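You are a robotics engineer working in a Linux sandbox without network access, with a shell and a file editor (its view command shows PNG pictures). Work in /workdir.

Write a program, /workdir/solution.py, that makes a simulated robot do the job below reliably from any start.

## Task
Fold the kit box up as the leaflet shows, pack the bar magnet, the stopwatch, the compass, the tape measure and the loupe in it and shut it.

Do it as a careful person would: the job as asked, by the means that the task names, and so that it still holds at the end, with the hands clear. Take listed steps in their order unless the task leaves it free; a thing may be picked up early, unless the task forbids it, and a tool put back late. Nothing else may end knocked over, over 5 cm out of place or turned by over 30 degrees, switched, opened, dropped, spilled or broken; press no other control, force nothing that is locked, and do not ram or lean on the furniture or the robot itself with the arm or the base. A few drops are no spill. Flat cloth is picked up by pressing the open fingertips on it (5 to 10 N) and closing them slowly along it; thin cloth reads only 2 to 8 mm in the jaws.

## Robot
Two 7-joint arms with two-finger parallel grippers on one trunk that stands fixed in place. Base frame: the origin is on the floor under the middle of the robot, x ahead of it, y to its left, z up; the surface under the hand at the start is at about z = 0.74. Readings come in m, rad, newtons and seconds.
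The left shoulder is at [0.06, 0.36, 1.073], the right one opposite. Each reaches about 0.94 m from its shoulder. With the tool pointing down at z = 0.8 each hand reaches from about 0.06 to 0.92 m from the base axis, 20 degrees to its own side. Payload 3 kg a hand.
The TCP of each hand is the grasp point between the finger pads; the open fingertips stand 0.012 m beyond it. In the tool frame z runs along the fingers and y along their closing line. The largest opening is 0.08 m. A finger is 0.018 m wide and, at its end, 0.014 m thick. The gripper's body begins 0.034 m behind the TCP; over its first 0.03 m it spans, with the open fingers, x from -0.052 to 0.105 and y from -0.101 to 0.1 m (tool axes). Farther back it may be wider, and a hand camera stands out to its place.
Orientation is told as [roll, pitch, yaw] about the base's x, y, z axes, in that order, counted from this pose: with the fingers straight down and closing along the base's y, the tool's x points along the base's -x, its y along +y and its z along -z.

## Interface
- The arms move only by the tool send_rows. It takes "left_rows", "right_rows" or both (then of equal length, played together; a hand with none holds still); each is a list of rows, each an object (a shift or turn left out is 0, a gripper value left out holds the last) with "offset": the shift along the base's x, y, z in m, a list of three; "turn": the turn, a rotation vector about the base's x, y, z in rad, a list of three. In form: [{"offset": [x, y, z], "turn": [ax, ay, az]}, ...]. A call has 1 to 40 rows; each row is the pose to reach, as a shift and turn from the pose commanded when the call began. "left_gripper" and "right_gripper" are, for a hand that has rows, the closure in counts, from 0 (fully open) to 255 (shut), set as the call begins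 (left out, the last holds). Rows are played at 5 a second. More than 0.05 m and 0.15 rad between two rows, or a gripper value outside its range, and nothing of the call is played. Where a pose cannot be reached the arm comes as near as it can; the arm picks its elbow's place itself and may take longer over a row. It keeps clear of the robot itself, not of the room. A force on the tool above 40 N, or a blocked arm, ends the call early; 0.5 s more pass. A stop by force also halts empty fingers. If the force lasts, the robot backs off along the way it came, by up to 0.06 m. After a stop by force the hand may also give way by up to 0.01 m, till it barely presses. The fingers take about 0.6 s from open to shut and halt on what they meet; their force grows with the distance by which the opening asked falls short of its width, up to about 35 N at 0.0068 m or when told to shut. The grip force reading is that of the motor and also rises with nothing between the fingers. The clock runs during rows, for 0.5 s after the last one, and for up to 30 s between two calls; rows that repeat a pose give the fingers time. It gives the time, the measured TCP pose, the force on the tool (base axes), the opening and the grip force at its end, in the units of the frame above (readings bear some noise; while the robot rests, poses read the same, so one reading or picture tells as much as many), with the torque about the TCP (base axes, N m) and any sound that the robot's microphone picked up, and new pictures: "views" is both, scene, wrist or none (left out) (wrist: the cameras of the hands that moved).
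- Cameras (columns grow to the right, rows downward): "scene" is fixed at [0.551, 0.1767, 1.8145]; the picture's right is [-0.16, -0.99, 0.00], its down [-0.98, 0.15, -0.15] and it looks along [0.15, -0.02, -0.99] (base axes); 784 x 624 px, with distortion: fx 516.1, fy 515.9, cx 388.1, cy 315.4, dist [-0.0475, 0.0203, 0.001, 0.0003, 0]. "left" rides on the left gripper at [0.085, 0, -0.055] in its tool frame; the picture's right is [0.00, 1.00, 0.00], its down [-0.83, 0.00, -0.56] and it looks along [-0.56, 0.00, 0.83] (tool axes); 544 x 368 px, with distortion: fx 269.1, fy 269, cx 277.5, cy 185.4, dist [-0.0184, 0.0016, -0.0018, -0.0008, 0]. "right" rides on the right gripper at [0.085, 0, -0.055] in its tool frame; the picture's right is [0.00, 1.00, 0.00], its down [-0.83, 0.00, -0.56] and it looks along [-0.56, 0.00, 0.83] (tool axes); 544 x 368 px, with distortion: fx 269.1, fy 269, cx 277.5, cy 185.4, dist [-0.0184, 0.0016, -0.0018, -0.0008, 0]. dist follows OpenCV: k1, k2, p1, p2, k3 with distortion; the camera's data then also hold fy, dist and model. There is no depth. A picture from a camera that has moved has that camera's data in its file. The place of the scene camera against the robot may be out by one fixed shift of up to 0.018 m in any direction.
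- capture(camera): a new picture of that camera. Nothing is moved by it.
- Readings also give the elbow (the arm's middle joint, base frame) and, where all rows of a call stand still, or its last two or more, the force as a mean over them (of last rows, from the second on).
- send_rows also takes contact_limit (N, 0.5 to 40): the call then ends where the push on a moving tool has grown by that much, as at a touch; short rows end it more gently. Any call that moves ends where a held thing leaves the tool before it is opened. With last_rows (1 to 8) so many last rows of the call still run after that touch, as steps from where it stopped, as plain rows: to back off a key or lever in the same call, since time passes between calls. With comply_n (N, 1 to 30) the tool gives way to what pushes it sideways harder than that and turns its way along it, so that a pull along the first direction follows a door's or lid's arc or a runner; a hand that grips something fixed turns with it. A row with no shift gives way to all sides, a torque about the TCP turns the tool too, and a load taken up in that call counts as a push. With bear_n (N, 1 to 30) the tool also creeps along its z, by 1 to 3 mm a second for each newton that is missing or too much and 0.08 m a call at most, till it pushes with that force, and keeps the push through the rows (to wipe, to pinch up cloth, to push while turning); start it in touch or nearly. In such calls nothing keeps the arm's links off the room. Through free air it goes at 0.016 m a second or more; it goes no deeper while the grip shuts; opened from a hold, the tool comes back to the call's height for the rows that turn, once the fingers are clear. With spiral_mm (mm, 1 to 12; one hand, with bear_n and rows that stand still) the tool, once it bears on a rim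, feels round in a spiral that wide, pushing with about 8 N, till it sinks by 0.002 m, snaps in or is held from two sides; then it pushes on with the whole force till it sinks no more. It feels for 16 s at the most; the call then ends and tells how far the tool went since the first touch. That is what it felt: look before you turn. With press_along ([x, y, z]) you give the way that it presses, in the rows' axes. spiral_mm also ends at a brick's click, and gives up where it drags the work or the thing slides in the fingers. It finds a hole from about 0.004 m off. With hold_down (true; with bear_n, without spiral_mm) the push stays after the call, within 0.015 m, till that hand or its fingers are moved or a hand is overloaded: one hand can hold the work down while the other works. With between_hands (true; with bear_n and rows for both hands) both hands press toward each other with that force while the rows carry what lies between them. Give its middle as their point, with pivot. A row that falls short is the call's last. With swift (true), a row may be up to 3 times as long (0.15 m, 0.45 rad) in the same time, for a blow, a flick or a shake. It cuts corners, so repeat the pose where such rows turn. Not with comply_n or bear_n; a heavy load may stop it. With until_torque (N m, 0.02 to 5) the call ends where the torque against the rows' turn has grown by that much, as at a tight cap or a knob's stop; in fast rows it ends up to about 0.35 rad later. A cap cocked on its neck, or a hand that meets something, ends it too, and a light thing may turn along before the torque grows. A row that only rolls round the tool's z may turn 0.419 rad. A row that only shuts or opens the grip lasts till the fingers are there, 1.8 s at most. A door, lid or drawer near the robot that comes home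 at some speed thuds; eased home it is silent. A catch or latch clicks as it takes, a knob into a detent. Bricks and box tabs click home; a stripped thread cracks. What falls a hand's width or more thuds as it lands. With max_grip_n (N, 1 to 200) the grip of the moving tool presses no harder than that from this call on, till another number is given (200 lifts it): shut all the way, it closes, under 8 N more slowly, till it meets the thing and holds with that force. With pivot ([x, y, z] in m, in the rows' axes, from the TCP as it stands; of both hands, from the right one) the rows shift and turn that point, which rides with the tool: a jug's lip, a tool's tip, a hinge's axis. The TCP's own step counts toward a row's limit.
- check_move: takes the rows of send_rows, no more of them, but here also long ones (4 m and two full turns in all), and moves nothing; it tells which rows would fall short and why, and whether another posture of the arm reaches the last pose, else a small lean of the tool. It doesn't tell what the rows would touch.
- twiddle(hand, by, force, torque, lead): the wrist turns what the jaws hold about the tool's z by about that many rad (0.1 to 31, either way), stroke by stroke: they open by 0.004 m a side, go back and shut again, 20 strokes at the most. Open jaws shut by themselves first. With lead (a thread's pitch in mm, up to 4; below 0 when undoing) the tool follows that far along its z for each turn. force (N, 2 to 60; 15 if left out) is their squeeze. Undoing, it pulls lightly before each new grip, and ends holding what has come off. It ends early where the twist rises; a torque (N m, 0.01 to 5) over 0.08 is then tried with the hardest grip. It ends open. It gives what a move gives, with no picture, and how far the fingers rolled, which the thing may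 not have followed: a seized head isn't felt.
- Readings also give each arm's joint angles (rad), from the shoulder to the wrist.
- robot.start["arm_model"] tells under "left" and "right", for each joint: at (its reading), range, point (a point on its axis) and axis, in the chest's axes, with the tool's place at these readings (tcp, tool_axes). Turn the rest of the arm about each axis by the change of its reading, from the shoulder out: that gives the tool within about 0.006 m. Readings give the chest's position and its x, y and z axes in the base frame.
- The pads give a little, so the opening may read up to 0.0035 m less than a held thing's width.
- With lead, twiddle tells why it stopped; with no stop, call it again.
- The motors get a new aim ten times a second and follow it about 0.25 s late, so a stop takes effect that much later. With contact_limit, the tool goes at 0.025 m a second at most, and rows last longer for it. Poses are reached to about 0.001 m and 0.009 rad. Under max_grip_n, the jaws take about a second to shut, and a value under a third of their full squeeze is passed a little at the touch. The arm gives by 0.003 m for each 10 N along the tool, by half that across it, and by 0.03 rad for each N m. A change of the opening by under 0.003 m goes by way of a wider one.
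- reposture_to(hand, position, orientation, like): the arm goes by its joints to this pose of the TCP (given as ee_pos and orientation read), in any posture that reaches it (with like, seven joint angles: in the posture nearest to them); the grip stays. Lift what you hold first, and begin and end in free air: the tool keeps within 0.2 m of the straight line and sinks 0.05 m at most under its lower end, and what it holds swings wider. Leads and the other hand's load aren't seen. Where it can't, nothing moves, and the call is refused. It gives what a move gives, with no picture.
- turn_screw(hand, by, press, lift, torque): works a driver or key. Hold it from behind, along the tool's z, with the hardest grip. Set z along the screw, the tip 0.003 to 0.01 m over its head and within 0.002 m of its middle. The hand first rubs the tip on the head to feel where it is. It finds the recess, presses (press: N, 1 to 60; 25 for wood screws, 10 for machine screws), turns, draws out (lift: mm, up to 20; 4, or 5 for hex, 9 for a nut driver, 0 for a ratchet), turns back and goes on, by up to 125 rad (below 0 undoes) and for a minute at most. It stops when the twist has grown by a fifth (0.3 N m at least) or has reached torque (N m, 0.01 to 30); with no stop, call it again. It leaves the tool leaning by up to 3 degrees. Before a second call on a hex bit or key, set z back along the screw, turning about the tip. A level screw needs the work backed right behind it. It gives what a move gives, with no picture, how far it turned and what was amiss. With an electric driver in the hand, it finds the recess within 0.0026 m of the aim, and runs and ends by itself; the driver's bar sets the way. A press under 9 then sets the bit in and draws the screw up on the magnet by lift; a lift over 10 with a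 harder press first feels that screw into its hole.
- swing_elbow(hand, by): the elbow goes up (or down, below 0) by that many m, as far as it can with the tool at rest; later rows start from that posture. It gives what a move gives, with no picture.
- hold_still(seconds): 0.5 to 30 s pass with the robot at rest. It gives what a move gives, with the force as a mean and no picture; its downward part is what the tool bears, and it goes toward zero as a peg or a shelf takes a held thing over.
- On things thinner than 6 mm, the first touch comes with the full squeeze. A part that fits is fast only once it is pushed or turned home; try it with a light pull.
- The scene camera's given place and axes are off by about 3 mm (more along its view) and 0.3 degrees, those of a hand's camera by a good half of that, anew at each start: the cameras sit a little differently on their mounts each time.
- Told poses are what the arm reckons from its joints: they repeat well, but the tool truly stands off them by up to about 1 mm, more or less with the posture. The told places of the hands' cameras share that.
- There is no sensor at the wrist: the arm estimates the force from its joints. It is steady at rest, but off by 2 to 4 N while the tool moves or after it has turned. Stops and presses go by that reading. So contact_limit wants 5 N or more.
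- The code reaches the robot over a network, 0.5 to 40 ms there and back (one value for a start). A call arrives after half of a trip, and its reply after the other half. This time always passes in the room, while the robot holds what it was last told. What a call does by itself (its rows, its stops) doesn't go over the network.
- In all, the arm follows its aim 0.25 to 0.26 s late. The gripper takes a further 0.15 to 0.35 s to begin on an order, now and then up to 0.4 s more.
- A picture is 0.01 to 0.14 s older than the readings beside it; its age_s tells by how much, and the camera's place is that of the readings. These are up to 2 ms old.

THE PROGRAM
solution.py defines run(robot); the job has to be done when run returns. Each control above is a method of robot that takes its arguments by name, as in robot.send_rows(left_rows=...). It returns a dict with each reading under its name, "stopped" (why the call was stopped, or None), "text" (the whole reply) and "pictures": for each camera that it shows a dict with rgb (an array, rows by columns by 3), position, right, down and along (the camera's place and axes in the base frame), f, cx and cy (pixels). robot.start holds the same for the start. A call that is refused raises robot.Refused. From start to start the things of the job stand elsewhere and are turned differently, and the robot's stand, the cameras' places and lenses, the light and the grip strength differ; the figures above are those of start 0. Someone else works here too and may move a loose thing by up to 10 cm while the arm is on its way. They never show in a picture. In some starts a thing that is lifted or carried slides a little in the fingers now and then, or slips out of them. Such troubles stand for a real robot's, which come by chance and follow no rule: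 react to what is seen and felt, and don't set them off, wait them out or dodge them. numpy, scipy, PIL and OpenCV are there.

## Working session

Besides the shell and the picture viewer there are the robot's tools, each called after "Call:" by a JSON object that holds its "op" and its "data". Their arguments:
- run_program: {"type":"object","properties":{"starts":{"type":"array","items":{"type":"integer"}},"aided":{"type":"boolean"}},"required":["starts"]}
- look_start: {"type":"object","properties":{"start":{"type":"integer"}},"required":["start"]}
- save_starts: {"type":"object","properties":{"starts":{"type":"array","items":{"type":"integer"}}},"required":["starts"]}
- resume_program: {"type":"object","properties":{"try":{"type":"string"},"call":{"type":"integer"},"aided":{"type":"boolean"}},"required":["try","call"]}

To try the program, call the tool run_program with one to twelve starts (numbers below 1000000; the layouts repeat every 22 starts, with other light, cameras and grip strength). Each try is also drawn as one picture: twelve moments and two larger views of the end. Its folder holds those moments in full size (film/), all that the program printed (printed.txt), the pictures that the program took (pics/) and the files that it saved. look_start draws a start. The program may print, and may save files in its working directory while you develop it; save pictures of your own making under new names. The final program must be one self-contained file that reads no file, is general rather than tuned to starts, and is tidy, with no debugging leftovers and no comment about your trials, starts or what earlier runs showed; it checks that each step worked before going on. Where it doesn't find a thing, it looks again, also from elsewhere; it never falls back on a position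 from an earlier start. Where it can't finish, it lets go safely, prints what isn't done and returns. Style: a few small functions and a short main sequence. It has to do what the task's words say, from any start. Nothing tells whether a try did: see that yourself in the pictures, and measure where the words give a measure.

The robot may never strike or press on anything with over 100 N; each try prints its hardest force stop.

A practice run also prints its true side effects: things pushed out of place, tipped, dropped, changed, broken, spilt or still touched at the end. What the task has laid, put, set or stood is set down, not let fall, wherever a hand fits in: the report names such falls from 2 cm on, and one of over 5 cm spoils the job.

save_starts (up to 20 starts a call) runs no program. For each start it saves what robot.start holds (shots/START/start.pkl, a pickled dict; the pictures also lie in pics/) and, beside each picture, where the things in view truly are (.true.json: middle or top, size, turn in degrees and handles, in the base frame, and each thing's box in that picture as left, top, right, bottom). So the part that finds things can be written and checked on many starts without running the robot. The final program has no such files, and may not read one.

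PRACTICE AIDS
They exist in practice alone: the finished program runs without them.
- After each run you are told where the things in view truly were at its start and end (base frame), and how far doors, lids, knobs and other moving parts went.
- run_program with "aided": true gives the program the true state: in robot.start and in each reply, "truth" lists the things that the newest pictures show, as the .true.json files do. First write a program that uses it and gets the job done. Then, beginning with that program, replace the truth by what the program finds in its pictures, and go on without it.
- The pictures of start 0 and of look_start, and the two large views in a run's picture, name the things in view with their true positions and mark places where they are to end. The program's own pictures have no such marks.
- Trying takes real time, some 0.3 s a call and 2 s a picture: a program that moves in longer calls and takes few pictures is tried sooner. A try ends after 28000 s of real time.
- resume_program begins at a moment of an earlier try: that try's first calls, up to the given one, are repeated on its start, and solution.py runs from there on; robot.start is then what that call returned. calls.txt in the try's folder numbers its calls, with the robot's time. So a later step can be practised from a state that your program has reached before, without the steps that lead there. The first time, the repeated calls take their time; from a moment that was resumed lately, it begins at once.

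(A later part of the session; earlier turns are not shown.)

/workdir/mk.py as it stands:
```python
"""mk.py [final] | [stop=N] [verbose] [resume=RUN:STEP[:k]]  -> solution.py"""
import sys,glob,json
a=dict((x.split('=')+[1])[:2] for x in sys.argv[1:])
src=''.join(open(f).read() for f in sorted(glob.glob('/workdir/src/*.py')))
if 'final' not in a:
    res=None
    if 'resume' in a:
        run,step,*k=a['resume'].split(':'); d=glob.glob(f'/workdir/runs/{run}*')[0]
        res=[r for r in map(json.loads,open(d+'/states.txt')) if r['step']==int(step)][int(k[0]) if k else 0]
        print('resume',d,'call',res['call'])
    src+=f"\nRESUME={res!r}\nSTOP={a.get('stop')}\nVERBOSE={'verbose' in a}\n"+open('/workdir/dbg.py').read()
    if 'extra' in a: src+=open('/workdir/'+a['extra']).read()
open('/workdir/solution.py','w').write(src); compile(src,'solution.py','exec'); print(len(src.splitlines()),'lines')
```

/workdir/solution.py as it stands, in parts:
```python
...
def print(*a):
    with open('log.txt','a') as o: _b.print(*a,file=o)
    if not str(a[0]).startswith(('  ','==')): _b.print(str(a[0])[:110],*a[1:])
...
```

```bash
cd /workdir; cat src/e_plan.py src/f_pack.py
```

```text
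# ---------------------------------------------------------------- keeping track and keeping clear

CELL, CORNER, GRID = 2, vec(380, -620, 0), (380, 620, 90)
AT_EDGE, INWARD = 42, 110       # how far the middle of the box stands from the edge for folding and for packing
OVER_EDGE = [pose((594, 195, 243), (0, 0, 25)), pose((640, 240, 320), (0, 0, 20))]
OVER_TABLE = [pose((590, 250, 340), (0, 0, 0)), pose((720, 195, 280), (0, 0, 0)), pose((620, 320, 260), (0, 0, 15))]


def cells(points):
    return np.clip((points - CORNER) / CELL + 0.5, 0, np.subtract(GRID, 1)).astype(np.int32)


def find_clutter(views, edge, shapes):
    """A map of the heights of what else stands about: it is taken to rise steeply behind any line that `shapes` don't explain."""
    points = np.moveaxis(np.indices(GRID[:2] + (1,))[..., 0], 0, -1) * CELL + CORNER
    marks = np.zeros(GRID[:2], np.uint8)
    for view in views:
        lines = np.hypot(*np.gradient(cv2.GaussianBlur(view.colour[..., 2], (0, 0), 1))) > 0.025
        lines &= (cv2.dilate(view.cover(shapes), np.ones((21, 21))) | cv2.dilate(np.uint8(~view.clear), np.ones((7, 7)))) == 0
        _, labels, stats, _ = cv2.connectedComponentsWithStats(lines.astype(np.uint8))
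        long = stats[:, 2:4].max(axis=1) > 70
        marks |= (view.sample(lines & long[labels], points) > 0.5) & (points[..., 0] > edge + 25)
    behind = np.maximum.accumulate(cv2.morphologyEx(marks, cv2.MORPH_CLOSE, np.ones((21, 41))), axis=0)
    return np.minimum(2 * CELL * behind.cumsum(axis=0), 250).astype(np.uint8)


class Space:
    """The free room round things that stand on the table, height by height."""

    def __init__(self, shapes, heights=0):
        for corners in shapes:
            foot = cv2.convexHull(cells(corners)[:, [1, 0]].copy())
            heights = np.maximum(heights, cv2.fillConvexPoly(np.zeros(GRID[:2], np.uint8), foot, int(corners[:, 2].max() + 1.5)))
        self.levels = np.array([CELL * np.minimum(cv2.distanceTransform((heights <= z).astype(np.uint8), cv2.DIST_L2, 5), 50)
                                for z in range(0, GRID[2] * CELL, CELL)], np.uint8)

    def room(self, points):
        """How far it is, sideways, from each point to something that reaches higher."""
        x, y, z = cells(points).T
        return self.levels[z, x, y].astype(float)

    def crowding(self, points, margin):
        return (np.maximum(margin - self.room(points), 0) ** 2).sum()


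class Rig(Hands):
    """The hands and what they have seen: the table's edge, the box, the things and the clutter."""

    def __init__(self, robot):
        super().__init__(robot)
        self.edge = self.box = self.clutter = None
        self.folds, self.spots, self.fell = {}, {}, {}

    def see_box(self, views, free):
        """Measure the box's frame and these creases; whether the box was found."""
        frame, folds, fit = find_box(views, self.edge, self.folds, free, near=self.box)
        if fit >= 0.75:
            self.box, self.folds = frame, folds
        return fit >= 0.75

    def look(self, *free):
        """Look at the box by the table's edge. Poses are then given in its frame."""
        for lookout in OVER_EDGE + OVER_TABLE:
            self.withdraw(lookout)
            if self.see_box(self.views(*HANDS), free):
                self.frame = self.box
                return
        raise Trouble('the box is not in sight')

    def survey(self, *wanted):
        """Look over the table till the box and the wanted things are found. Poses are then given in the room."""
        spots = {}
        for lookout in OVER_TABLE + OVER_EDGE:
            self.withdraw(lookout)
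            views = self.views(*HANDS)
            if self.see_box(views, ()):
                spots = {**find_things(views, self.box, THINGS), **spots}
                if all(name in spots for name in wanted):
                    self.spots.update(spots)
                    return
        raise Trouble('not in sight: ' + (', '.join(name for name in wanted if name not in spots) or 'the box'))

    def shapes(self, skip=None):
        things = [place(spot, np.r_[footprint(name), footprint(name) + (THINGS[name].height + 3) * Z])
                  for name, spot in self.spots.items() if name != skip]
        return things + [corners for corners, _ in box_faces(self.box, self.folds).values()]

    def space(self, name, taboo=()):
        """The free room for handling a thing; `taboo` are places where it must not be left."""
        return Space(self.shapes(skip=name) + list(taboo), self.clutter)

    def edge_at(self, y):
        """X of the table's edge at this Y of the box frame."""
        return (self.edge - place(self.box, y * Y)[0]) / np.cos(np.radians(self.box[2]))

    def work_frame(self, inward):
        return vec(self.edge + inward, 40, 0)


def calibrate(rig, hand):
    """Find how far a hand's camera sits off its told place: that error turns round with the hand."""
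    middle, seen = vec(0, 90 * SIDE[hand] - 30, 0), []
    rig.frame = rig.box
    for yaw in vec(45, -135) * SIDE[hand]:
        rig.move(hand, pose(middle - 65 * ray(yaw) + 240 * Z, (yaw, 0, 0)))
        seen.append(place(fit_box(rig.views(hand), rig.edge, rig.box, rig.folds)[0], middle))
    if np.linalg.norm(seen[0] - seen[1]) < 16:
        rig.mount[hand] += (seen[0] - seen[1]) / 2 @ rig.tool(hand)[1]
    rig.withdraw(OVER_TABLE[0])


def get_bearings(rig):
    """Bring the arms into a posture with the elbows in, and find the table's edge, the box and the things."""
    for hand in HANDS:
        tcp = OVER_TABLE[0][:3] * (1, SIDE[hand], 1) + (TABLE_Z + 12) * Z
        rig.reply = rig.robot.reposture_to(hand=hand, position=(tcp / 1000).tolist(), orientation=[0, 0, 0],
                                           like=[0.1, -0.03, 0.1, 2.05, 0, 1.12, 0.2])
    for lookout in OVER_TABLE[:1] + OVER_EDGE:
        rig.withdraw(lookout)
        views = rig.views(*HANDS)
        rig.edge = find_edge(views)
        if rig.edge:
            break
    else:
        raise Trouble("the table's edge is not in sight")
    rig.box = find_box(views, rig.edge, rig.folds)[0]
    for hand in HANDS:
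        calibrate(rig, hand)
    views = rig.views(*HANDS)
    rig.edge = find_edge(views) or rig.edge
    rig.survey(*THINGS)
    rig.clutter = find_clutter(views, rig.edge, rig.shapes())


# ---------------------------------------------------------------- handling the things

SHOULDER, WRIST, REACH = vec(60, 360, 333), 180, 800
LOW, OVER_WALLS = 5, 12         # heights of the fingertips; from the second the gripper's body clears the box
BODY = np.array([(x, y, -46) for x in range(-52, 33, 12) for y in range(-100, 101, 10)]
                + [(x, y, -53) for x in range(45, 106, 12) for y in range(-45, 46, 10)])


def gripper(gap):
    """Points on the underside of the gripper, in its own axes."""
    outline = (0, 0), (7, 0), (14, 0), (19, -23), (24, -42)
    return np.r_[[(x, s * (gap / 2 + out), z) for x in (-9, 0, 9) for s in (1, -1) for out, z in outline], BODY]


def posed(at, points):
    return at[:3] + points @ axes(at[3:]).T


def reaches(hand, at):
    """Whether the arm has this pose of the room within its length and its wrist's turn."""
    arm = posed(at, -WRIST * Z) - SHOULDER * (1, SIDE[hand], 1)
    twist = at[3] - np.degrees(np.arctan2(arm[1], arm[0])) + 60 * SIDE[hand]
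    return np.linalg.norm(arm) < REACH and abs(twist) < 150 and -80 < at[1] * SIDE[hand] < 480


def opening(rig, name):
    """How wide the jaws open to take this thing."""
    return THINGS[name].width + (10 if in_box(rig.box, rig.spots[name]) else 18)


def choose_grip(rig, name, space, tilts, hands=HANDS):
    """(hand, pose) of the freest grip on a thing, tilted about the jaws' line if it lies far off."""
    (x, y, direction), shape, options = rig.spots[name], gripper(opening(rig, name)), []
    heights = [OVER_WALLS] if in_box(rig.box, rig.spots[name]) else [LOW, OVER_WALLS - 1.5]
    for hand, offset, flip, tilt, z in product(hands, THINGS[name].grips, (-90, 90), tilts, heights):
        lean = lean_of(hand, turn(Z, direction + offset + flip) @ turn(Y, tilt) @ DOWNWARD)
        at = pose((x, y, z + 9 * np.sin(np.radians(abs(tilt)))), lean)
        if reaches(hand, at) and posed(at, shape)[:, 2].min() > 4:
            effort = abs(tilt) + abs(lean[0] + 45 * SIDE[hand]) / 5 + 15 * z - y * SIDE[hand]
            options.append((space.crowding(posed(at, shape), 12) + effort + abs(offset) * (name == 'stopwatch'), hand, at))
    return min(options, key=lambda option: option[0])[1:] if options else (None, None)


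def pick(rig, name, space, tilts):
    """Grip a thing where a close look finds it: the hand, its pose and the thing's foot in its axes."""
    hand, at = choose_grip(rig, name, space, tilts)
    if hand is None:
        raise Trouble(f'the {name} is out of reach')
    rig.move(hand, level(at, 240))
    for _ in range(TRIES):
        rig.move(hand, above(at, 70))
        seen = find_things(rig.views(hand), rig.box, [name])
        if not seen or np.linalg.norm((seen[name] - rig.spots[name])[:2]) > 25:
            raise Trouble(f'the {name} is no longer where it was')
        rig.spots.update(seen)
        before, (_, at) = at, choose_grip(rig, name, space, tilts, [hand])
        if at is None:
            raise Trouble(f'the {name} is out of reach')
        if np.linalg.norm((at - before)[:2]) < 10:
            break
    rig.move(hand, *[above(at, 70)] * 4, above(at, 24), gap=opening(rig, name), step=25)
    if rig.feel(hand, at, step=3, limit=8) > 5:
        raise Trouble(f'something is in the way of the grip on the {name}')
    if not -7 < rig.grip(hand, 0, force=20) - THINGS[name].width < 4:
        rig.grip(hand, opening(rig, name))
        raise Trouble(f'the grip on the {name} missed')
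    at = rig.pose(hand)
    foot = place((*at[:2], rig.spots[name][2]), footprint(name) + 3 * in_box(rig.box, at) * Z)
    return hand, at, (foot - at[:3]) @ axes(at[3:])


def carry(rig, hand, shape, space, goal):
    """Take the held thing to the goal, as low as it safely goes, and lower it; whether it got there."""
    way = np.linspace(rig.pose(hand), goal, 20)
    free = [next((z for z in range(15, 160, 5) if space.room(posed(level(at, z), shape)).min() > 14), 160) for at in way]
    heights = maximum_filter1d(free, 5) + 12
    rig.move(hand, above(way[0], 4), *map(level, way, heights), level(goal, heights[-1]), step=25)
    return rig.feel(hand, goal, step=3, limit=8) < 8


def shift(rig, name, tilts, choose_goal, taboo=()):
    """Pick a thing up and set it down where `choose_goal` says, or else where it was."""
    space, width = rig.space(name, taboo), THINGS[name].width
    hand, start, foot = pick(rig, name, space, tilts)
    for goal in (choose_goal(rig, hand, name, space, start, foot), start):
        try:
            if rig.gap(hand) < width - 10 or carry(rig, hand, np.r_[gripper(width), foot], space, goal):
                break
        except Trouble as trouble:
            print(trouble)
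    else:
        rig.feel(hand, level(rig.pose(hand), start[2]), step=3, limit=8)
    rig.fell[name] = rig.gap(hand) < width - 10
    rig.grip(hand, width + 7)
    rig.lift(hand, 70)


def parking_place(rig, hand, name, space, start, foot):
    """The nearest free place on the table at which the thing can be gripped upright."""
    def cost(at):
        return (space.crowding(posed(at, shape), 12) + space.crowding(posed(at, foot) * (1, 1, 0), 12)
                + space.crowding(posed(at, foot) + 8 * Z, 45) / 20 + np.linalg.norm(at - start))

    shape = gripper(THINGS[name].width + 7)
    goals = [pose((x, y * SIDE[hand], start[2] + 0.5), start[3:])
             for x in np.arange(rig.edge + 70, 850, 10) for y in range(100, 421, 10)]
    return min((at for at in goals if reaches(hand, at) and reaches(hand, pose(at[:3] + 20 * X, UPRIGHT))), key=cost, default=start)


def place_in_box(rig, hand, name, space, start, foot):
    """The thing's own slot in the box, or the nearest place that is free."""
    thing, options = THINGS[name], [(np.inf, start)]
    shape = np.r_[gripper(thing.width + 7), foot]
    steps = [0, -2, 2, -4, 4, -8, 8] + [s * d for d in range(14, 115, 8) for s in (1, -1)]
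    for dx, dy, spin in product(steps, steps, range(-90, 270, 15)):
        tip = vec(thing.slot[0] + dx, thing.slot[1] + dy, OVER_WALLS + 1.5 * (start[2] > OVER_WALLS - 3))
        at = pose(place(rig.box, tip), (wrist_yaw(hand, rig.box[2] + thing.slot[2] - 90 + spin), 0, 0))
        if np.abs(tip[:2]).max() < 70 and lid_room(rig.box, posed(at, foot)) > 5 and reaches(hand, at):
            effort = np.hypot(dx, dy) + abs(wrap(spin, 180)) / 3 + abs(at[3] - start[3]) / 100
            options.append((effort + space.crowding(posed(at, shape), 5), at))
    return min(options, key=lambda option: option[0])[1]


def park(rig, name, taboo=()):
    shift(rig, name, range(-36, 37, 9), parking_place, taboo)


def is_packed(rig, name):
    spot = rig.spots[name]
    return in_box(rig.box, spot) and lid_room(rig.box, place(spot, footprint(name))) > 0 and not rig.fell.get(name)


def pack(rig):
    """Set the next thing down in the box; one that cannot be gripped upright is brought nearer first."""
    rig.survey(*(name for name in THINGS if not is_packed(rig, name)))
    for name in (name for name in THINGS if not is_packed(rig, name)):
        space = rig.space(name)
        hand, at = choose_grip(rig, name, space, [0])
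        if hand and space.room(posed(at, gripper(opening(rig, name)))).min() > 1:
            shift(rig, name, [0], place_in_box)
            return AGAIN
        if not in_box(rig.box, rig.spots[name]):
            park(rig, name)
            return AGAIN


def clear_work_place(rig):
    """Set aside what lies where the blank is to be slid and folded."""
    rig.survey(*THINGS)
    work = rig.work_frame(AT_EDGE)
    taboo = [corners for frame in np.linspace(rig.box, work, 12) for corners, _ in box_faces(frame, {}).values()]
    taboo += [place(work, np.array(list(product((-140, x), ys, [0])))) for x, ys in ((150, (-342, 203)), (205, (-295, 150)))]
    space = Space(taboo)
    for name, spot in rig.spots.items():
        if space.room(place(spot, rim(name))).min() == 0:
            park(rig, name, taboo)
            return AGAIN
```

```bash
cd /workdir; cat src/g_fold.py src/h_run.py
```

```text
# ---------------------------------------------------------------- folding

class Stroke(namedtuple('Stroke', 'hand crease out length lean')):
    """How one finger of the open hand swings a panel, from behind its rim, round its crease."""

    def at(self, angle, slack=-2, depth=12):
        R = axes(self.lean)
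        with_pad = abs(R[:, 1] @ self.out) > 0.5
        push = R[:, int(with_pad)] * -np.sign(R[:, int(with_pad)] @ self.out)
        along = ray(angle, self.out, Z)
        edge = vec(*self.crease, 2.5) + self.length * along + 1.5 * ray(angle - 90, self.out, Z)
        touch = edge + depth * (R[:, 2] if along @ push < 0 else -along) - slack * push
        return pose(touch + (40 * push if with_pad else 47 * R[:, 1] - 9 * push), self.lean)

    def hover(self, rig, angle=0):
        rig.move(self.hand, above(self.at(angle, 10, 16), 120), gap=OPEN)

    def get_behind(self, rig, angle=0):
        start = self.at(angle, 10, 16)
        rig.move(self.hand, above(backed(start, 65), 60), backed(start, 65), gap=OPEN)
        rig.move(self.hand, start, step=15)

    def bend(self, rig, first, last, seconds=5, step=5):
        """Bend the crease past where it is to stay, hold it there and ease it back."""
        rig.move(self.hand, *(self.at(angle) for angle in np.arange(last, first - 1, -5)[::-1]), step=step)
        rig.wait(seconds)
        rest = last / 2 - 5
        rig.move(self.hand, *(self.at(angle, 3) for angle in np.arange(last - 5, rest, -10)),
                 self.at(rest, 6), self.at(rest, 8, -15), step=2 * step)
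        rig.lift(self.hand, 60)


FAR_SIDE = Stroke('left', (86.6, 35), X, 51.6, (-90, -10, 22))
NEAR_SIDE = Stroke('left', (-86.6, 35), -X, 51.6, (-90, -10, -20))
FRONT = Stroke('left', (-71, 81.5), Y, 106, (0, -20, 0))
BACK = Stroke('right', (-61, -81.5), -Y, 204, (90, 24, 0))
FAR_WING = Stroke('right', (82, -250), X, 42, (90, 14, 22))
NEAR_WING = Stroke('right', (-82, -254), -X, 42, (90, 24, -20))
FLAP = Stroke('right', (-61, -285.6), -Y, 43.4, (90, 24, 0))
ON_FRONT = pose((0, 163, 0), (-90, -10, 0))
ON_LID = pose((5, -176, 0), (90, -36, 0))
BY_FAR_SIDE = pose((86.6, 28, 31), (-90, -12, 0))
BY_NEAR_SIDE = pose((-86.6, -45, 28), (90, 20, 0))
SQUARE = 158                    # a crease that was held this far over springs back to about a right angle


def on_floor(pitch):
    """The right hand with one fingertip on the floor and one on the lid."""
    return pose((0, -102, 0), (0, 0, pitch))


def hold_down(rig, hand, at, force=22, gap=OPEN):
    rig.move(hand, level(at, 110), gap=gap)
    rig.press(hand, at, force)


def stands_at(rig, inward):
    return bool(np.all(np.abs(rig.box - rig.work_frame(inward)) < (6, 12, 1.5)))


def slide_to_edge(rig):
    """Slide the blank under two fingertips till its near side overhangs the table's edge."""
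    rig.look()
    if not stands_at(rig, AT_EDGE):
        hold_down(rig, 'right', on_floor(-8), 15)
        held = rig.pose('right')
        rig.frame = rig.work_frame(AT_EDGE)
        rig.bear('right', 15, held, step=7)
        rig.lift('right', 40)
        rig.box = rig.frame
        return AGAIN


def rock(rig, hand, pivot, angle, force):
    start = rig.pose(hand)
    rig.bear(hand, force, *(pose(pivot + turn(Y, a) @ (start[:3] - pivot), start[3:] + (0, 0, a))
                            for a in np.linspace(0, angle, 11)))


def seesaw(rig, holder, at, stroke):
    """Rock the blank over the table's edge, so that the stroke's finger gets under a panel on its far side."""
    pivot = vec(rig.edge_at(at[1]), at[1], 0)
    stroke.hover(rig)
    hold_down(rig, holder, pose(pivot + 24 * X, at[3:]), 12)
    rock(rig, holder, pivot, -9.5, 12)
    closing = axes(stroke.lean)[:, 1]
    under = [pose(vec(*stroke.crease, z) + (stroke.length + out) * X - 40 * closing * np.sign(closing[0]), stroke.lean)
             for out, z in ((9, 40), (9, 6), (-11, 6))]
    rig.move(stroke.hand, under[0])
    rig.move(stroke.hand, *under[1:], step=8)
    rock(rig, holder, pivot, 10.5, 20)


def fold_far_side(rig):
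    if rig.folds.get('far side', 0) < 25:
        if not stands_at(rig, AT_EDGE):
            insist(rig, slide_to_edge, tries=6)
        seesaw(rig, 'right', pose((0, -55, 0), (90, 16, 0)), FAR_SIDE)
        FAR_SIDE.bend(rig, 20, 80, seconds=0.5)
        rig.lift('right', 70)
        rig.folds['far side'] = 38
    hold_down(rig, 'right', on_floor(-4))
    FAR_SIDE.get_behind(rig, rig.folds['far side'] - 5)
    FAR_SIDE.bend(rig, rig.folds['far side'], SQUARE)


def fold_near_side(rig):
    hold_down(rig, 'right', on_floor(10))
    angle = rig.folds.get('near side', 0) * 0.8
    NEAR_SIDE.get_behind(rig, angle)
    NEAR_SIDE.bend(rig, angle, SQUARE)


def fold_ear(rig, hand, sx, sy):
    """Swing an ear in with a finger's corner, then pinch it against its side so that it stays square."""
    def corner(angle):
        lean = (-90 * sy, -8 * sy, sx * np.interp(angle, (25, 70), (18, 0)))
        touch = vec(sx * 89, sy * 78.3, 20) + 1.5 * ray(angle, sx * X, sy * Y) + 47 * ray(angle + 90, sx * X, sy * Y)
        return pose(touch + axes(lean) @ (9, -28 * sx * sy, 0), lean)

    def beside(x, y, z=24):
        return pose((sx * x, sy * y, z), (-90 * sy, -8 * sy, 0))

    rig.move(hand, level(corner(-36), 100), gap=56)
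    rig.move(hand, corner(-36), step=25)
    rig.move(hand, *map(corner, [*range(-30, 101, 10), 100, 100, 100, 100]), step=7)
    rig.move(hand, beside(30, 108), beside(45, 130), beside(84, 130), step=20)
    rig.move(hand, beside(84, 70), beside(78, 50), step=7)
    rig.grip(hand, 19)
    rig.wait(4)
    rig.grip(hand, 56)
    rig.move(hand, beside(84, 70), beside(84, 92), beside(84, 92, 100), step=15)


def fold_ears(rig, which):
    hand, holder, at, sy = ('left', 'right', on_floor(4), 1) if which == 'front' else ('right', 'left', ON_FRONT, -1)
    hold_down(rig, holder, at, 24)
    for end, sx in (('near', -1), ('far', 1)):
        if rig.folds.get(f'{end} {which} ear', 0) < 65:
            fold_ear(rig, hand, sx, sy)


def grip_wall(rig, hand, at, goal):
    """Pinch a wall of the box and set the box down in the frame `goal` by it."""
    rig.move(hand, level(at, 100), gap=46)
    rig.move(hand, at, step=20)
    if not 1 < rig.grip(hand, 0) < 14:
        raise Trouble('the grip on the wall missed')
    rig.box = rig.frame = goal
    rig.move(hand, at, step=8)


def release_wall(rig, hand):
    rig.grip(hand, 40)
    rig.lift(hand, 90)


def roll_front_wall(rig):
    """Raise the front wall and roll its inner wall over the ears, till the left hand straddles both."""
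    def hook(y, z, roll=20):
        return pose(vec(40, y, z) + 27 * axes((0, -roll, 0))[:, 1], (0, -roll, 0))

    def arc(y, z, radius, angles):
        return [hook(*(vec(y, z, 0) + radius * ray(angle))[:2]) for angle in angles]

    grip_wall(rig, 'right', BY_NEAR_SIDE, rig.work_frame(AT_EDGE))
    if rig.folds.get('front', 0) < 25:
        FRONT.get_behind(rig)
        FRONT.bend(rig, 0, 80, seconds=1, step=10)
    rig.move('left', hook(192, 140), hook(192, 52), gap=40)
    rig.move('left', *arc(81.5, 2.5, 92, range(30, 91, 10)), step=10)
    rig.move('left', *arc(77, 55, 39, range(100, 171, 10)), hook(37, 53), step=4)
    release_wall(rig, 'right')
    for at in (hook(38, 48, 15), hook(39, 40, 10), hook(40, 33, 6), hook(41, 22, 0)):
        rig.feel('left', at, step=2, limit=15)


def fold_front(rig):
    """Pinch the inner wall against the front wall and push it down with the palm till its tabs click home."""
    roll_front_wall(rig)
    heard = rig.clicks
    for z, squeeze in zip((17, 15, 13, 13, 12, 11, 10, 10), (10, 10, 10, 6, 10, 4, 14, 8)):
        rig.grip('left', 28)
        rig.feel('left', pose((40, 72, z), UPRIGHT), step=2, limit=15)
        if rig.grip('left', 0) < 11:
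            rig.wait(3)
            rig.grip('left', 0, squeeze)
            for force in (12, 20, 28):
                rig.bear('left', force)
        if rig.clicks > heard:
            rig.grip('left', 14)
            rig.bear('left', 25)
            rig.folds.update(top=90, inner=90)
            return release_wall(rig, 'left')
    rig.grip('left', OPEN)
    raise Trouble('the tabs did not click home')


def raise_lid(rig, last, seconds):
    """Hold the box by its far side at the table's edge, and bend the back wall up by the lid's rim."""
    stroke = BACK._replace(length=BACK.length + 43.4 * (rig.folds.get('flap', 0) < 45))
    angle = max(rig.folds.get('back', 0), 0)
    grip_wall(rig, 'left', BY_FAR_SIDE, rig.work_frame(AT_EDGE))
    stroke.get_behind(rig, max(angle - 5, 0))
    stroke.bend(rig, angle, last, seconds, step=12)


def crease_back(rig):
    """Crease the back wall upright, then lay it and the lid down again to have them flat for their own creases."""
    raise_lid(rig, 90, seconds=0.5)
    flat = pose((0, -190, 0), UPRIGHT)
    rig.move('right', level(rig.pose('right'), 250), *(pose((0, -150, z), UPRIGHT) for z in (250, 170)))
    rig.move('right', level(flat, 34), step=12)
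    rig.press('right', flat, 15)
    rig.wait(5)
    rig.lift('right', 90)
    release_wall(rig, 'left')


def set_box(rig, inward):
    """Set the box this far from the table's edge, unless it stands there."""
    if not stands_at(rig, inward):
        grip_wall(rig, 'left', BY_FAR_SIDE, rig.work_frame(inward))
        release_wall(rig, 'left')
        return AGAIN


def reach_lid(rig):
    """Take the left hand over the box to the lid, with the box by the edge and the right hand out of its way."""
    set_box(rig, AT_EDGE)
    FAR_WING.hover(rig)
    rig.move('left', pose((0, -60, 160), ON_LID[3:]))


def fold_far_wing(rig):
    reach_lid(rig)
    angle = rig.folds.get('far wing', 0)
    if angle < 30:
        seesaw(rig, 'left', ON_LID, FAR_WING)
    else:
        hold_down(rig, 'left', ON_LID - (20, 0, 0, 0, 0, 0), gap=50)
        FAR_WING.get_behind(rig, angle - 10)
    FAR_WING.bend(rig, max(angle, 25), SQUARE)


def fold_near_wing_and_flap(rig):
    reach_lid(rig)
    hold_down(rig, 'left', ON_LID, 25, gap=50)
    for name, stroke, last in (('near wing', NEAR_WING, SQUARE), ('flap', FLAP, 135)):
        angle = max(rig.folds.get(name, 0), 0)
        if angle < 0.52 * last:
            rig.move('right', level(rig.pose('right'), 120))
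            stroke.get_behind(rig, angle * 0.8)
            stroke.bend(rig, angle, last)


def stand_lid(rig):
    rig.look('back')
    raise_lid(rig, 90, seconds=1)
    rig.box = rig.frame = rig.work_frame(INWARD)
    rig.move('left', BY_FAR_SIDE, step=8)
    release_wall(rig, 'left')


def on_lid(angle, back=90):
    """The right hand with its front finger on the lid and its rear finger behind the back wall."""
    lean = (0, 32, 0)
    R = axes(lean)
    crease = vec(0, -81.5, 2.5) + 51.3 * ray(back, -Y, Z) + 1.5 * ray(angle - 90, -Y, Z)
    if angle < 58:
        return pose(crease + 152.8 * ray(angle, -Y, Z) + R @ (0, -54, 16), lean)
    if angle < 148:
        return pose(crease + np.interp(angle, (58, 80, 112, 148), (137, 130, 130, 91)) * ray(angle, -Y, Z) - 54 * R[:, 1], lean)
    y, slope = 80 * R[1, 1] - 83.5, np.radians(180 - angle)
    return pose(vec(0, y, 53.8 + (y + 81.5) * np.tan(slope) + 1.5 / np.cos(slope)) - 40 * R[:, 1], lean)


def on_flap(y, z):
    """The left hand with the leading face of its fingers here."""
    lean = (-90, -35, 0)
    return pose(vec(0, y, z) + 9 * axes(lean)[:, 0], lean)


def swing_lid(rig):
    """Swing the lid over with the right hand till its wings are in the box, which the left hand backs."""
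    start = on_lid(25, 25) - (0, 20, 0, 0, 0, 0)
    rig.play({'left': [on_flap(125, 130), on_flap(100, 47)], 'right': [above(start, 150), start]})
    rig.move('left', on_flap(84, 47), step=5)
    rig.move('right', *(on_lid(angle, angle) for angle in range(25, 91, 5)), step=20)
    rig.move('right', *map(on_lid, range(93, 130, 3)), step=10)
    rig.move('left', on_flap(130, 110), step=20)
    for angle in (136, 142, 148, 152):
        if rig.feel('right', on_lid(angle), step=3, limit=15) > 5:
            raise Trouble("the lid's wings do not go in")


def shut_lid(rig):
    """Guide the flap in behind the front wall with the left hand, and press the lid flush."""
    set_box(rig, INWARD)
    swing_lid(rig)
    rig.move('left', on_flap(110, 110), on_flap(82, 108), step=20)
    rig.move('left', on_flap(72, 104), on_flap(58, 97), step=3)
    rig.play({'left': [on_flap(64, 70)], 'right': [on_lid(165)]}, step=3)
    rig.play({'left': [on_flap(67, 70)], 'right': [on_lid(168)]}, step=1.5)
    rig.move('left', on_flap(76, 72), on_flap(130, 90), step=10)
    if rig.feel('right', on_lid(180), step=1.5, limit=15) > 6:
        raise Trouble("the lid's flap does not go in")
    rig.wait(5)
    rig.move('right', *(rig.pose('right') + (0, -y, z, 0, 0, 0) for y, z in ((4, 4), (20, 40), (90, 120))), step=15)
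    flush = pose((0, 70, 54), (-90, 0, 0))
    rig.move('left', above(flush, 50), above(flush, 25))
    rig.feel('left', above(flush, -4), step=1.5, limit=8)
    rig.wait(5)
    proud = rig.pose('left')[2] - flush[2]
    rig.lift('left', 50)
    rig.wait(3)
    if proud > 5:
        raise Trouble('the lid does not go home')


# ---------------------------------------------------------------- the job

def creases_stand(rig, creases):
    """Measure these creases (name: expected angle and its limit); whether all are within their limits."""
    rig.folds.update({name: expected for name, (expected, _) in creases.items()})
    rig.look(*creases)
    rig.folds.update({name: min(rig.folds[name], max(expected, 80) + 3) for name, (expected, _) in creases.items()})
    return all((rig.folds[name] > limit) == (expected > limit) for name, (expected, limit) in creases.items())


def insist(rig, work, creases=None, tries=TRIES):
    """Repeat a step till it goes through, asks for no further round and leaves its creases right."""
    for _ in range(tries):
        try:
            again = work(rig)
        except Trouble as trouble:
            print(trouble)
            rig.come_free()
            again = AGAIN
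        if (not creases or creases_stand(rig, creases)) and not again:
            return
    raise Trouble(f'it did not work in {tries} tries')


def ears(which):
    return partial(fold_ears, which=which), {f'{end} {which} ear': (90, 65) for end in ('near', 'far')}


STEPS = [
    ('find the box and the things', get_bearings),
    ('clear a place for the folding', clear_work_place, None, 9),
    ("slide the blank to the table's edge", slide_to_edge, None, 8),
    ('fold the far side up', fold_far_side, {'far side': (86, 76)}),
    ('fold the near side up', fold_near_side, {'near side': (86, 72)}),
    ('fold the front ears in', *ears('front')),
    ('fold the back ears in', *ears('back')),
    ('fold the front wall over the ears', fold_front, dict.fromkeys(('front', 'far side', 'near side'), (89, 77))),
    ('crease the back wall', crease_back, {'back': (10, 25)}),
    ('fold the far wing in', fold_far_wing, {'far wing': (89, 79)}),
    ('fold the near wing and the flap in', fold_near_wing_and_flap, {'near wing': (89, 76), 'flap': (77, 67)}),
    ('set the box wholly on the table', partial(set_box, inward=INWARD), {'back': (10, 60)}, 4),
    ('pack the five things', pack, None, 24),
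    ('stand the lid up', stand_lid, {'back': (38, 26)}),
    ('shut the lid', shut_lid, {'back': (88, 80), 'lid': (91, 83)})]


def run(robot):
    rig = Rig(robot)
    for done, (what, *step) in enumerate(STEPS):
        try:
            insist(rig, *step)
        except (Trouble, robot.Refused) as trouble:
            print(f'Could not {what}: {trouble}.')
            print('Not done:', '; '.join(what for what, *_ in STEPS[done:]))
            with suppress(Trouble, robot.Refused):
                rig.come_free()
                rig.withdraw(OVER_TABLE[0])
            return
    print('The box is folded, packed and shut.')
```

```bash
cd /workdir; cat dbg.py; python3 -m pyflakes --version 2>&1 | head -1
```

```text
# ======================= DEBUG HARNESS (never in the final file)
import zlib as _zlib, json as _json, time as _time
import builtins as _b
def print(*a):
    with open('log.txt','a') as o: _b.print(*a,file=o)
    if not str(a[0]).startswith(('  ','==')): _b.print(str(a[0])[:110],*a[1:])
np.set_printoptions(precision=1, suppress=True, linewidth=220)
_TRUE={'near side':'right side','far side':'left side','near front ear':'right front ear','far front ear':'left front ear','near back ear':'right back ear','far back ear':'left back ear','front':'front wall','top':'wall top','inner':'inner wall','back':'back wall','lid':'lid','near wing':'right lid wing','far wing':'left lid wing','flap':'lid flap'}
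_SH=lambda n:''.join(w[0] for w in n.split()).upper() if ' ' in n else n[:3]
class _Spy:
    def __init__(s,r): s.r=r; s.n=0; s.T={}; s.start=r.start; s.Refused=r.Refused; s.t=0; s.emax=0
    def __getattr__(s,k):
        f=getattr(s.r,k)
        def g(**kw):
            s.n+=1
            try: o=f(**kw)
            except s.r.Refused as e: print('   REFUSED',s.n,k,str(e)[:300]); raise
            s.t=o.get('time',s.t)
            if k=='capture':
                tr=o.get('truth') or []
                for t in (tr['things'] if isinstance(tr,dict) else tr): s.T[t['name']]=t
            else:
                s.T={}
                odd=[l[:200] for l in o['text'].split('\n') if not l.startswith(('time','left_','right_','chest','left joints','right joints','stops so far','truth')) and 'as much as was asked' not in l]
                s.emax=max(getattr(s,'emax',0),o['left_elbow'][1])
                if k=='swing_elbow': print('   swing',s.n,o['left_elbow'])
                if odd: print('   !',s.n,k,odd)
                if o['left_elbow'][1]>0.43: print('   ! elbow',s.n,o['left_elbow'])
                if VERBOSE and k=='send_rows': print('    ',s.n,' | '.join(f"{h[0]} {np.array(o[h+'_ee_pos'])*1000-(0,0,740)} F{np.array(o[h+'_wrist_force'])} g{o[h+'_finger_gap']*1000:.1f}" for h in HANDS if h+'_rows' in kw))
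            return o
        return g
def _true_frame(T):
    b=T.get('kit box')
    if not b or 'centre' not in b: return None
    return vec(b['centre'][0]*1000,b['centre'][1]*1000,b['yaw']%360-180)
_fit_box=find_box
def find_box(*a,**k):
    out=_fit_box(*a,**k); _fit_box.last=out[2]; return out
_see=Rig.see_box
def _see_box(self,views,free):
    ok=_see(self,views,free); T=self.robot.T; tf=_true_frame(T)
    tr={n:T['kit box '+m]['now'] for n,m in _TRUE.items() if 'kit box '+m in T and 'now' in T['kit box '+m]}
    print(f"  see {self.robot.n} elb {self.reply['left_elbow'][1]:.2f} fit {_fit_box.last:.2f} box {self.box}",('err %s tilt %s'%(self.box-tf,T['kit box'].get('tilt')) if tf is not None else ''),' '.join(f"{_SH(n)}={self.folds[n]:.0f}" for n in free),'| true',' '.join(f"{_SH(n)}={a:.0f}" for n,a in tr.items() if abs(a)>1) if free else '')
    return ok
Rig.see_box=_see_box
_find_things=find_things
def find_things(views,frame,names):
    out=_find_things(views,frame,names); T=_SPY.T
    def err(n):
        if n not in out: return 'MISSING'
        if n in T and 'centre' in T[n]:
            d=out[n][:2]-np.array(T[n]['centre'][:2])*1000; return f"({out[n][0]:.0f},{out[n][1]:.0f}) e{d[0]:.0f},{d[1]:.0f}"
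        return f"({out[n][0]:.0f},{out[n][1]:.0f})"
    print('  things',_SPY.n,' '.join(f"{n[:4]}{err(n)}" for n in names)); return out
_carry=carry
def carry(rig,hand,shape,space,goal):
    print('  carry',rig.robot.n,hand,rig.pose(hand),f'gap {rig.gap(hand):.1f} ->',goal,'box',unplace(rig.box,goal[:3])[:2])
    ok=_carry(rig,hand,shape,space,goal); print('   arrived',ok,rig.pose(hand),f'gap {rig.gap(hand):.1f}') if not ok else 0; return ok
_run=run
def run(robot):
    global _SPY,Rig,STEPS
    _SPY=_Spy(robot); _Rig=Rig; allsteps=STEPS
    def make(r):
        rig=_Rig(r)
        if RESUME:
            rig.edge=RESUME['edge']; rig.box=vec(*RESUME['box']); rig.frame=vec(*RESUME['frame']); rig.folds=RESUME['folds']; rig.clicks=RESUME['clicks']
            rig.mount={h:vec(*m) for h,m in RESUME['mount'].items()}; rig.spots={n:vec(*p) for n,p in RESUME['spots'].items()}; _SPY.n=RESUME['call']; rig.clutter=np.frombuffer(_zlib.decompress(bytes.fromhex(RESUME['clutter'])),np.uint8).reshape(GRID[:2]) if RESUME['clutter'] else None
        return rig
    Rig=make
    def wrap_step(i,what,f):
        def g(rig):
            print(f'== {i} {what} (call {_SPY.n}, t={_SPY.t:.0f}) emax {getattr(_SPY,"emax",0):.3f}'); _SPY.emax=0
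            if rig.box is not None:
                with open('states.txt','a') as o: o.write(_json.dumps(dict(step=i,call=_SPY.n,edge=float(rig.edge),box=list(map(float,rig.box)),frame=list(map(float,rig.frame)),folds={k:float(v) for k,v in rig.folds.items()},clicks=rig.clicks,clutter=_zlib.compress(rig.clutter.tobytes(),9).hex() if rig.clutter is not None else None,mount={h:list(map(float,m)) for h,m in rig.mount.items()},spots={n:list(map(float,p)) for n,p in rig.spots.items()}))+'\n')
            ok=f(rig)
            if i==0: print('  edge',rig.edge,'mount',rig.mount)
            return ok
        return g
    STEPS=[(w,wrap_step(i,w,f),*n) for i,(w,f,*n) in enumerate(allsteps)][(RESUME['step'] if RESUME else 0):STOP]
    _run(_SPY)
    print('END t',_SPY.t,getattr(_SPY,'emax',0))
python3.13: No module named pyflakes
```

```bash
cd /workdir; python3 mk.py final; awk 'length>130 {print FILENAME": "FNR": "length}' solution.py; python3 - <<'E'
import ast,re
s=open('solution.py').read()
t=ast.parse(s)
names=set()
for n in ast.walk(t):
    if isinstance(n,(ast.FunctionDef,ast.ClassDef)): names.add(n.name)
for n in t.body:
    if isinstance(n,ast.Assign):
        for x in ast.walk(n):
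            if isinstance(x,ast.Name) and isinstance(x.ctx,ast.Store): names.add(x.id)
    if isinstance(n,(ast.Import,ast.ImportFrom)):
        for a in n.names: names.add(a.asname or a.name)
for n in sorted(names):
    c=len(re.findall(r'\b'+n+r'\b',s))
    if c<2: print('unused',n)
E
ls runs | tail -12; ls runs/047_start119
```

```text
1167 lines
solution.py: 178: 131
solution.py: 217: 137
solution.py: 425: 132
solution.py: 736: 132
unused run
043_start116
043_start117
044_start117
045_start117
046_start117
046_start118
046_start119
046_start120
047_start117
047_start118
047_start119
047_start120
calls.txt
film
film.png
log.txt
pics
printed.txt
solution.py
states.txt
```

```bash
cd /workdir; cat ed.py; awk 'length>120 {print FNR": "length": "$0}' solution.py
```

```text
def sub(f,a,b):
    f='/workdir/src/'+f+'.py'; s=open(f).read(); assert s.count(a)==1,(f,s.count(a),a); open(f,'w').write(s.replace(a,b))
178: 131:         return np.where(self.ground[..., 0] > edge + RIM + 4, self.like(CARD_TINT, 1.6), lit * 0.4 * self.clear).astype(np.float32)
217: 137:     return minimize(lambda at: -score(at), start, method='Nelder-Mead', options={'initial_simplex': simplex, 'xatol': 0.2, 'fatol': 5}).x
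324: 123:         halo = cv2.dilate(mask, np.ones((3, 3)), iterations=3 + int(np.sqrt(size) / 6)) - cv2.dilate(mask, np.ones((5, 5)))
425: 132:             stop = self.send(**{hand + '_rows': [self.row(hand, at[i]) for at in batch] for i, hand in enumerate(paths)}, **options)
466: 125:         return [View(self.robot.capture(camera=hand)['pictures'][hand], self.tool(hand), self.mount[hand]) for hand in hands]
509: 130:     """A map of the heights of what else stands about: it is taken to rise steeply behind any line that `shapes` don't explain."""
514: 126:         lines &= (cv2.dilate(view.cover(shapes), np.ones((21, 21))) | cv2.dilate(np.uint8(~view.clear), np.ones((7, 7)))) == 0
528: 129:             heights = np.maximum(heights, cv2.fillConvexPoly(np.zeros(GRID[:2], np.uint8), foot, int(corners[:, 2].max() + 1.5)))
529: 125:         self.levels = np.array([CELL * np.minimum(cv2.distanceTransform((heights <= z).astype(np.uint8), cv2.DIST_L2, 5), 50)
669: 123:             options.append((space.crowding(posed(at, shape), 12) + effort + abs(offset) * (name == 'stopwatch'), hand, at))
704: 121:     free = [next((z for z in range(15, 160, 5) if space.room(posed(level(at, z), shape)).min() > 14), 160) for at in way]
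736: 132:     return min((at for at in goals if reaches(hand, at) and reaches(hand, pose(at[:3] + 20 * X, UPRIGHT))), key=cost, default=start)
781: 125:     taboo += [place(work, np.array(list(product((-140, x), ys, [0])))) for x, ys in ((150, (-342, 203)), (205, (-295, 150)))]
1061: 128:         return pose(crease + np.interp(angle, (58, 80, 112, 148), (137, 130, 130, 91)) * ray(angle, -Y, Z) - 54 * R[:, 1], lean)
```

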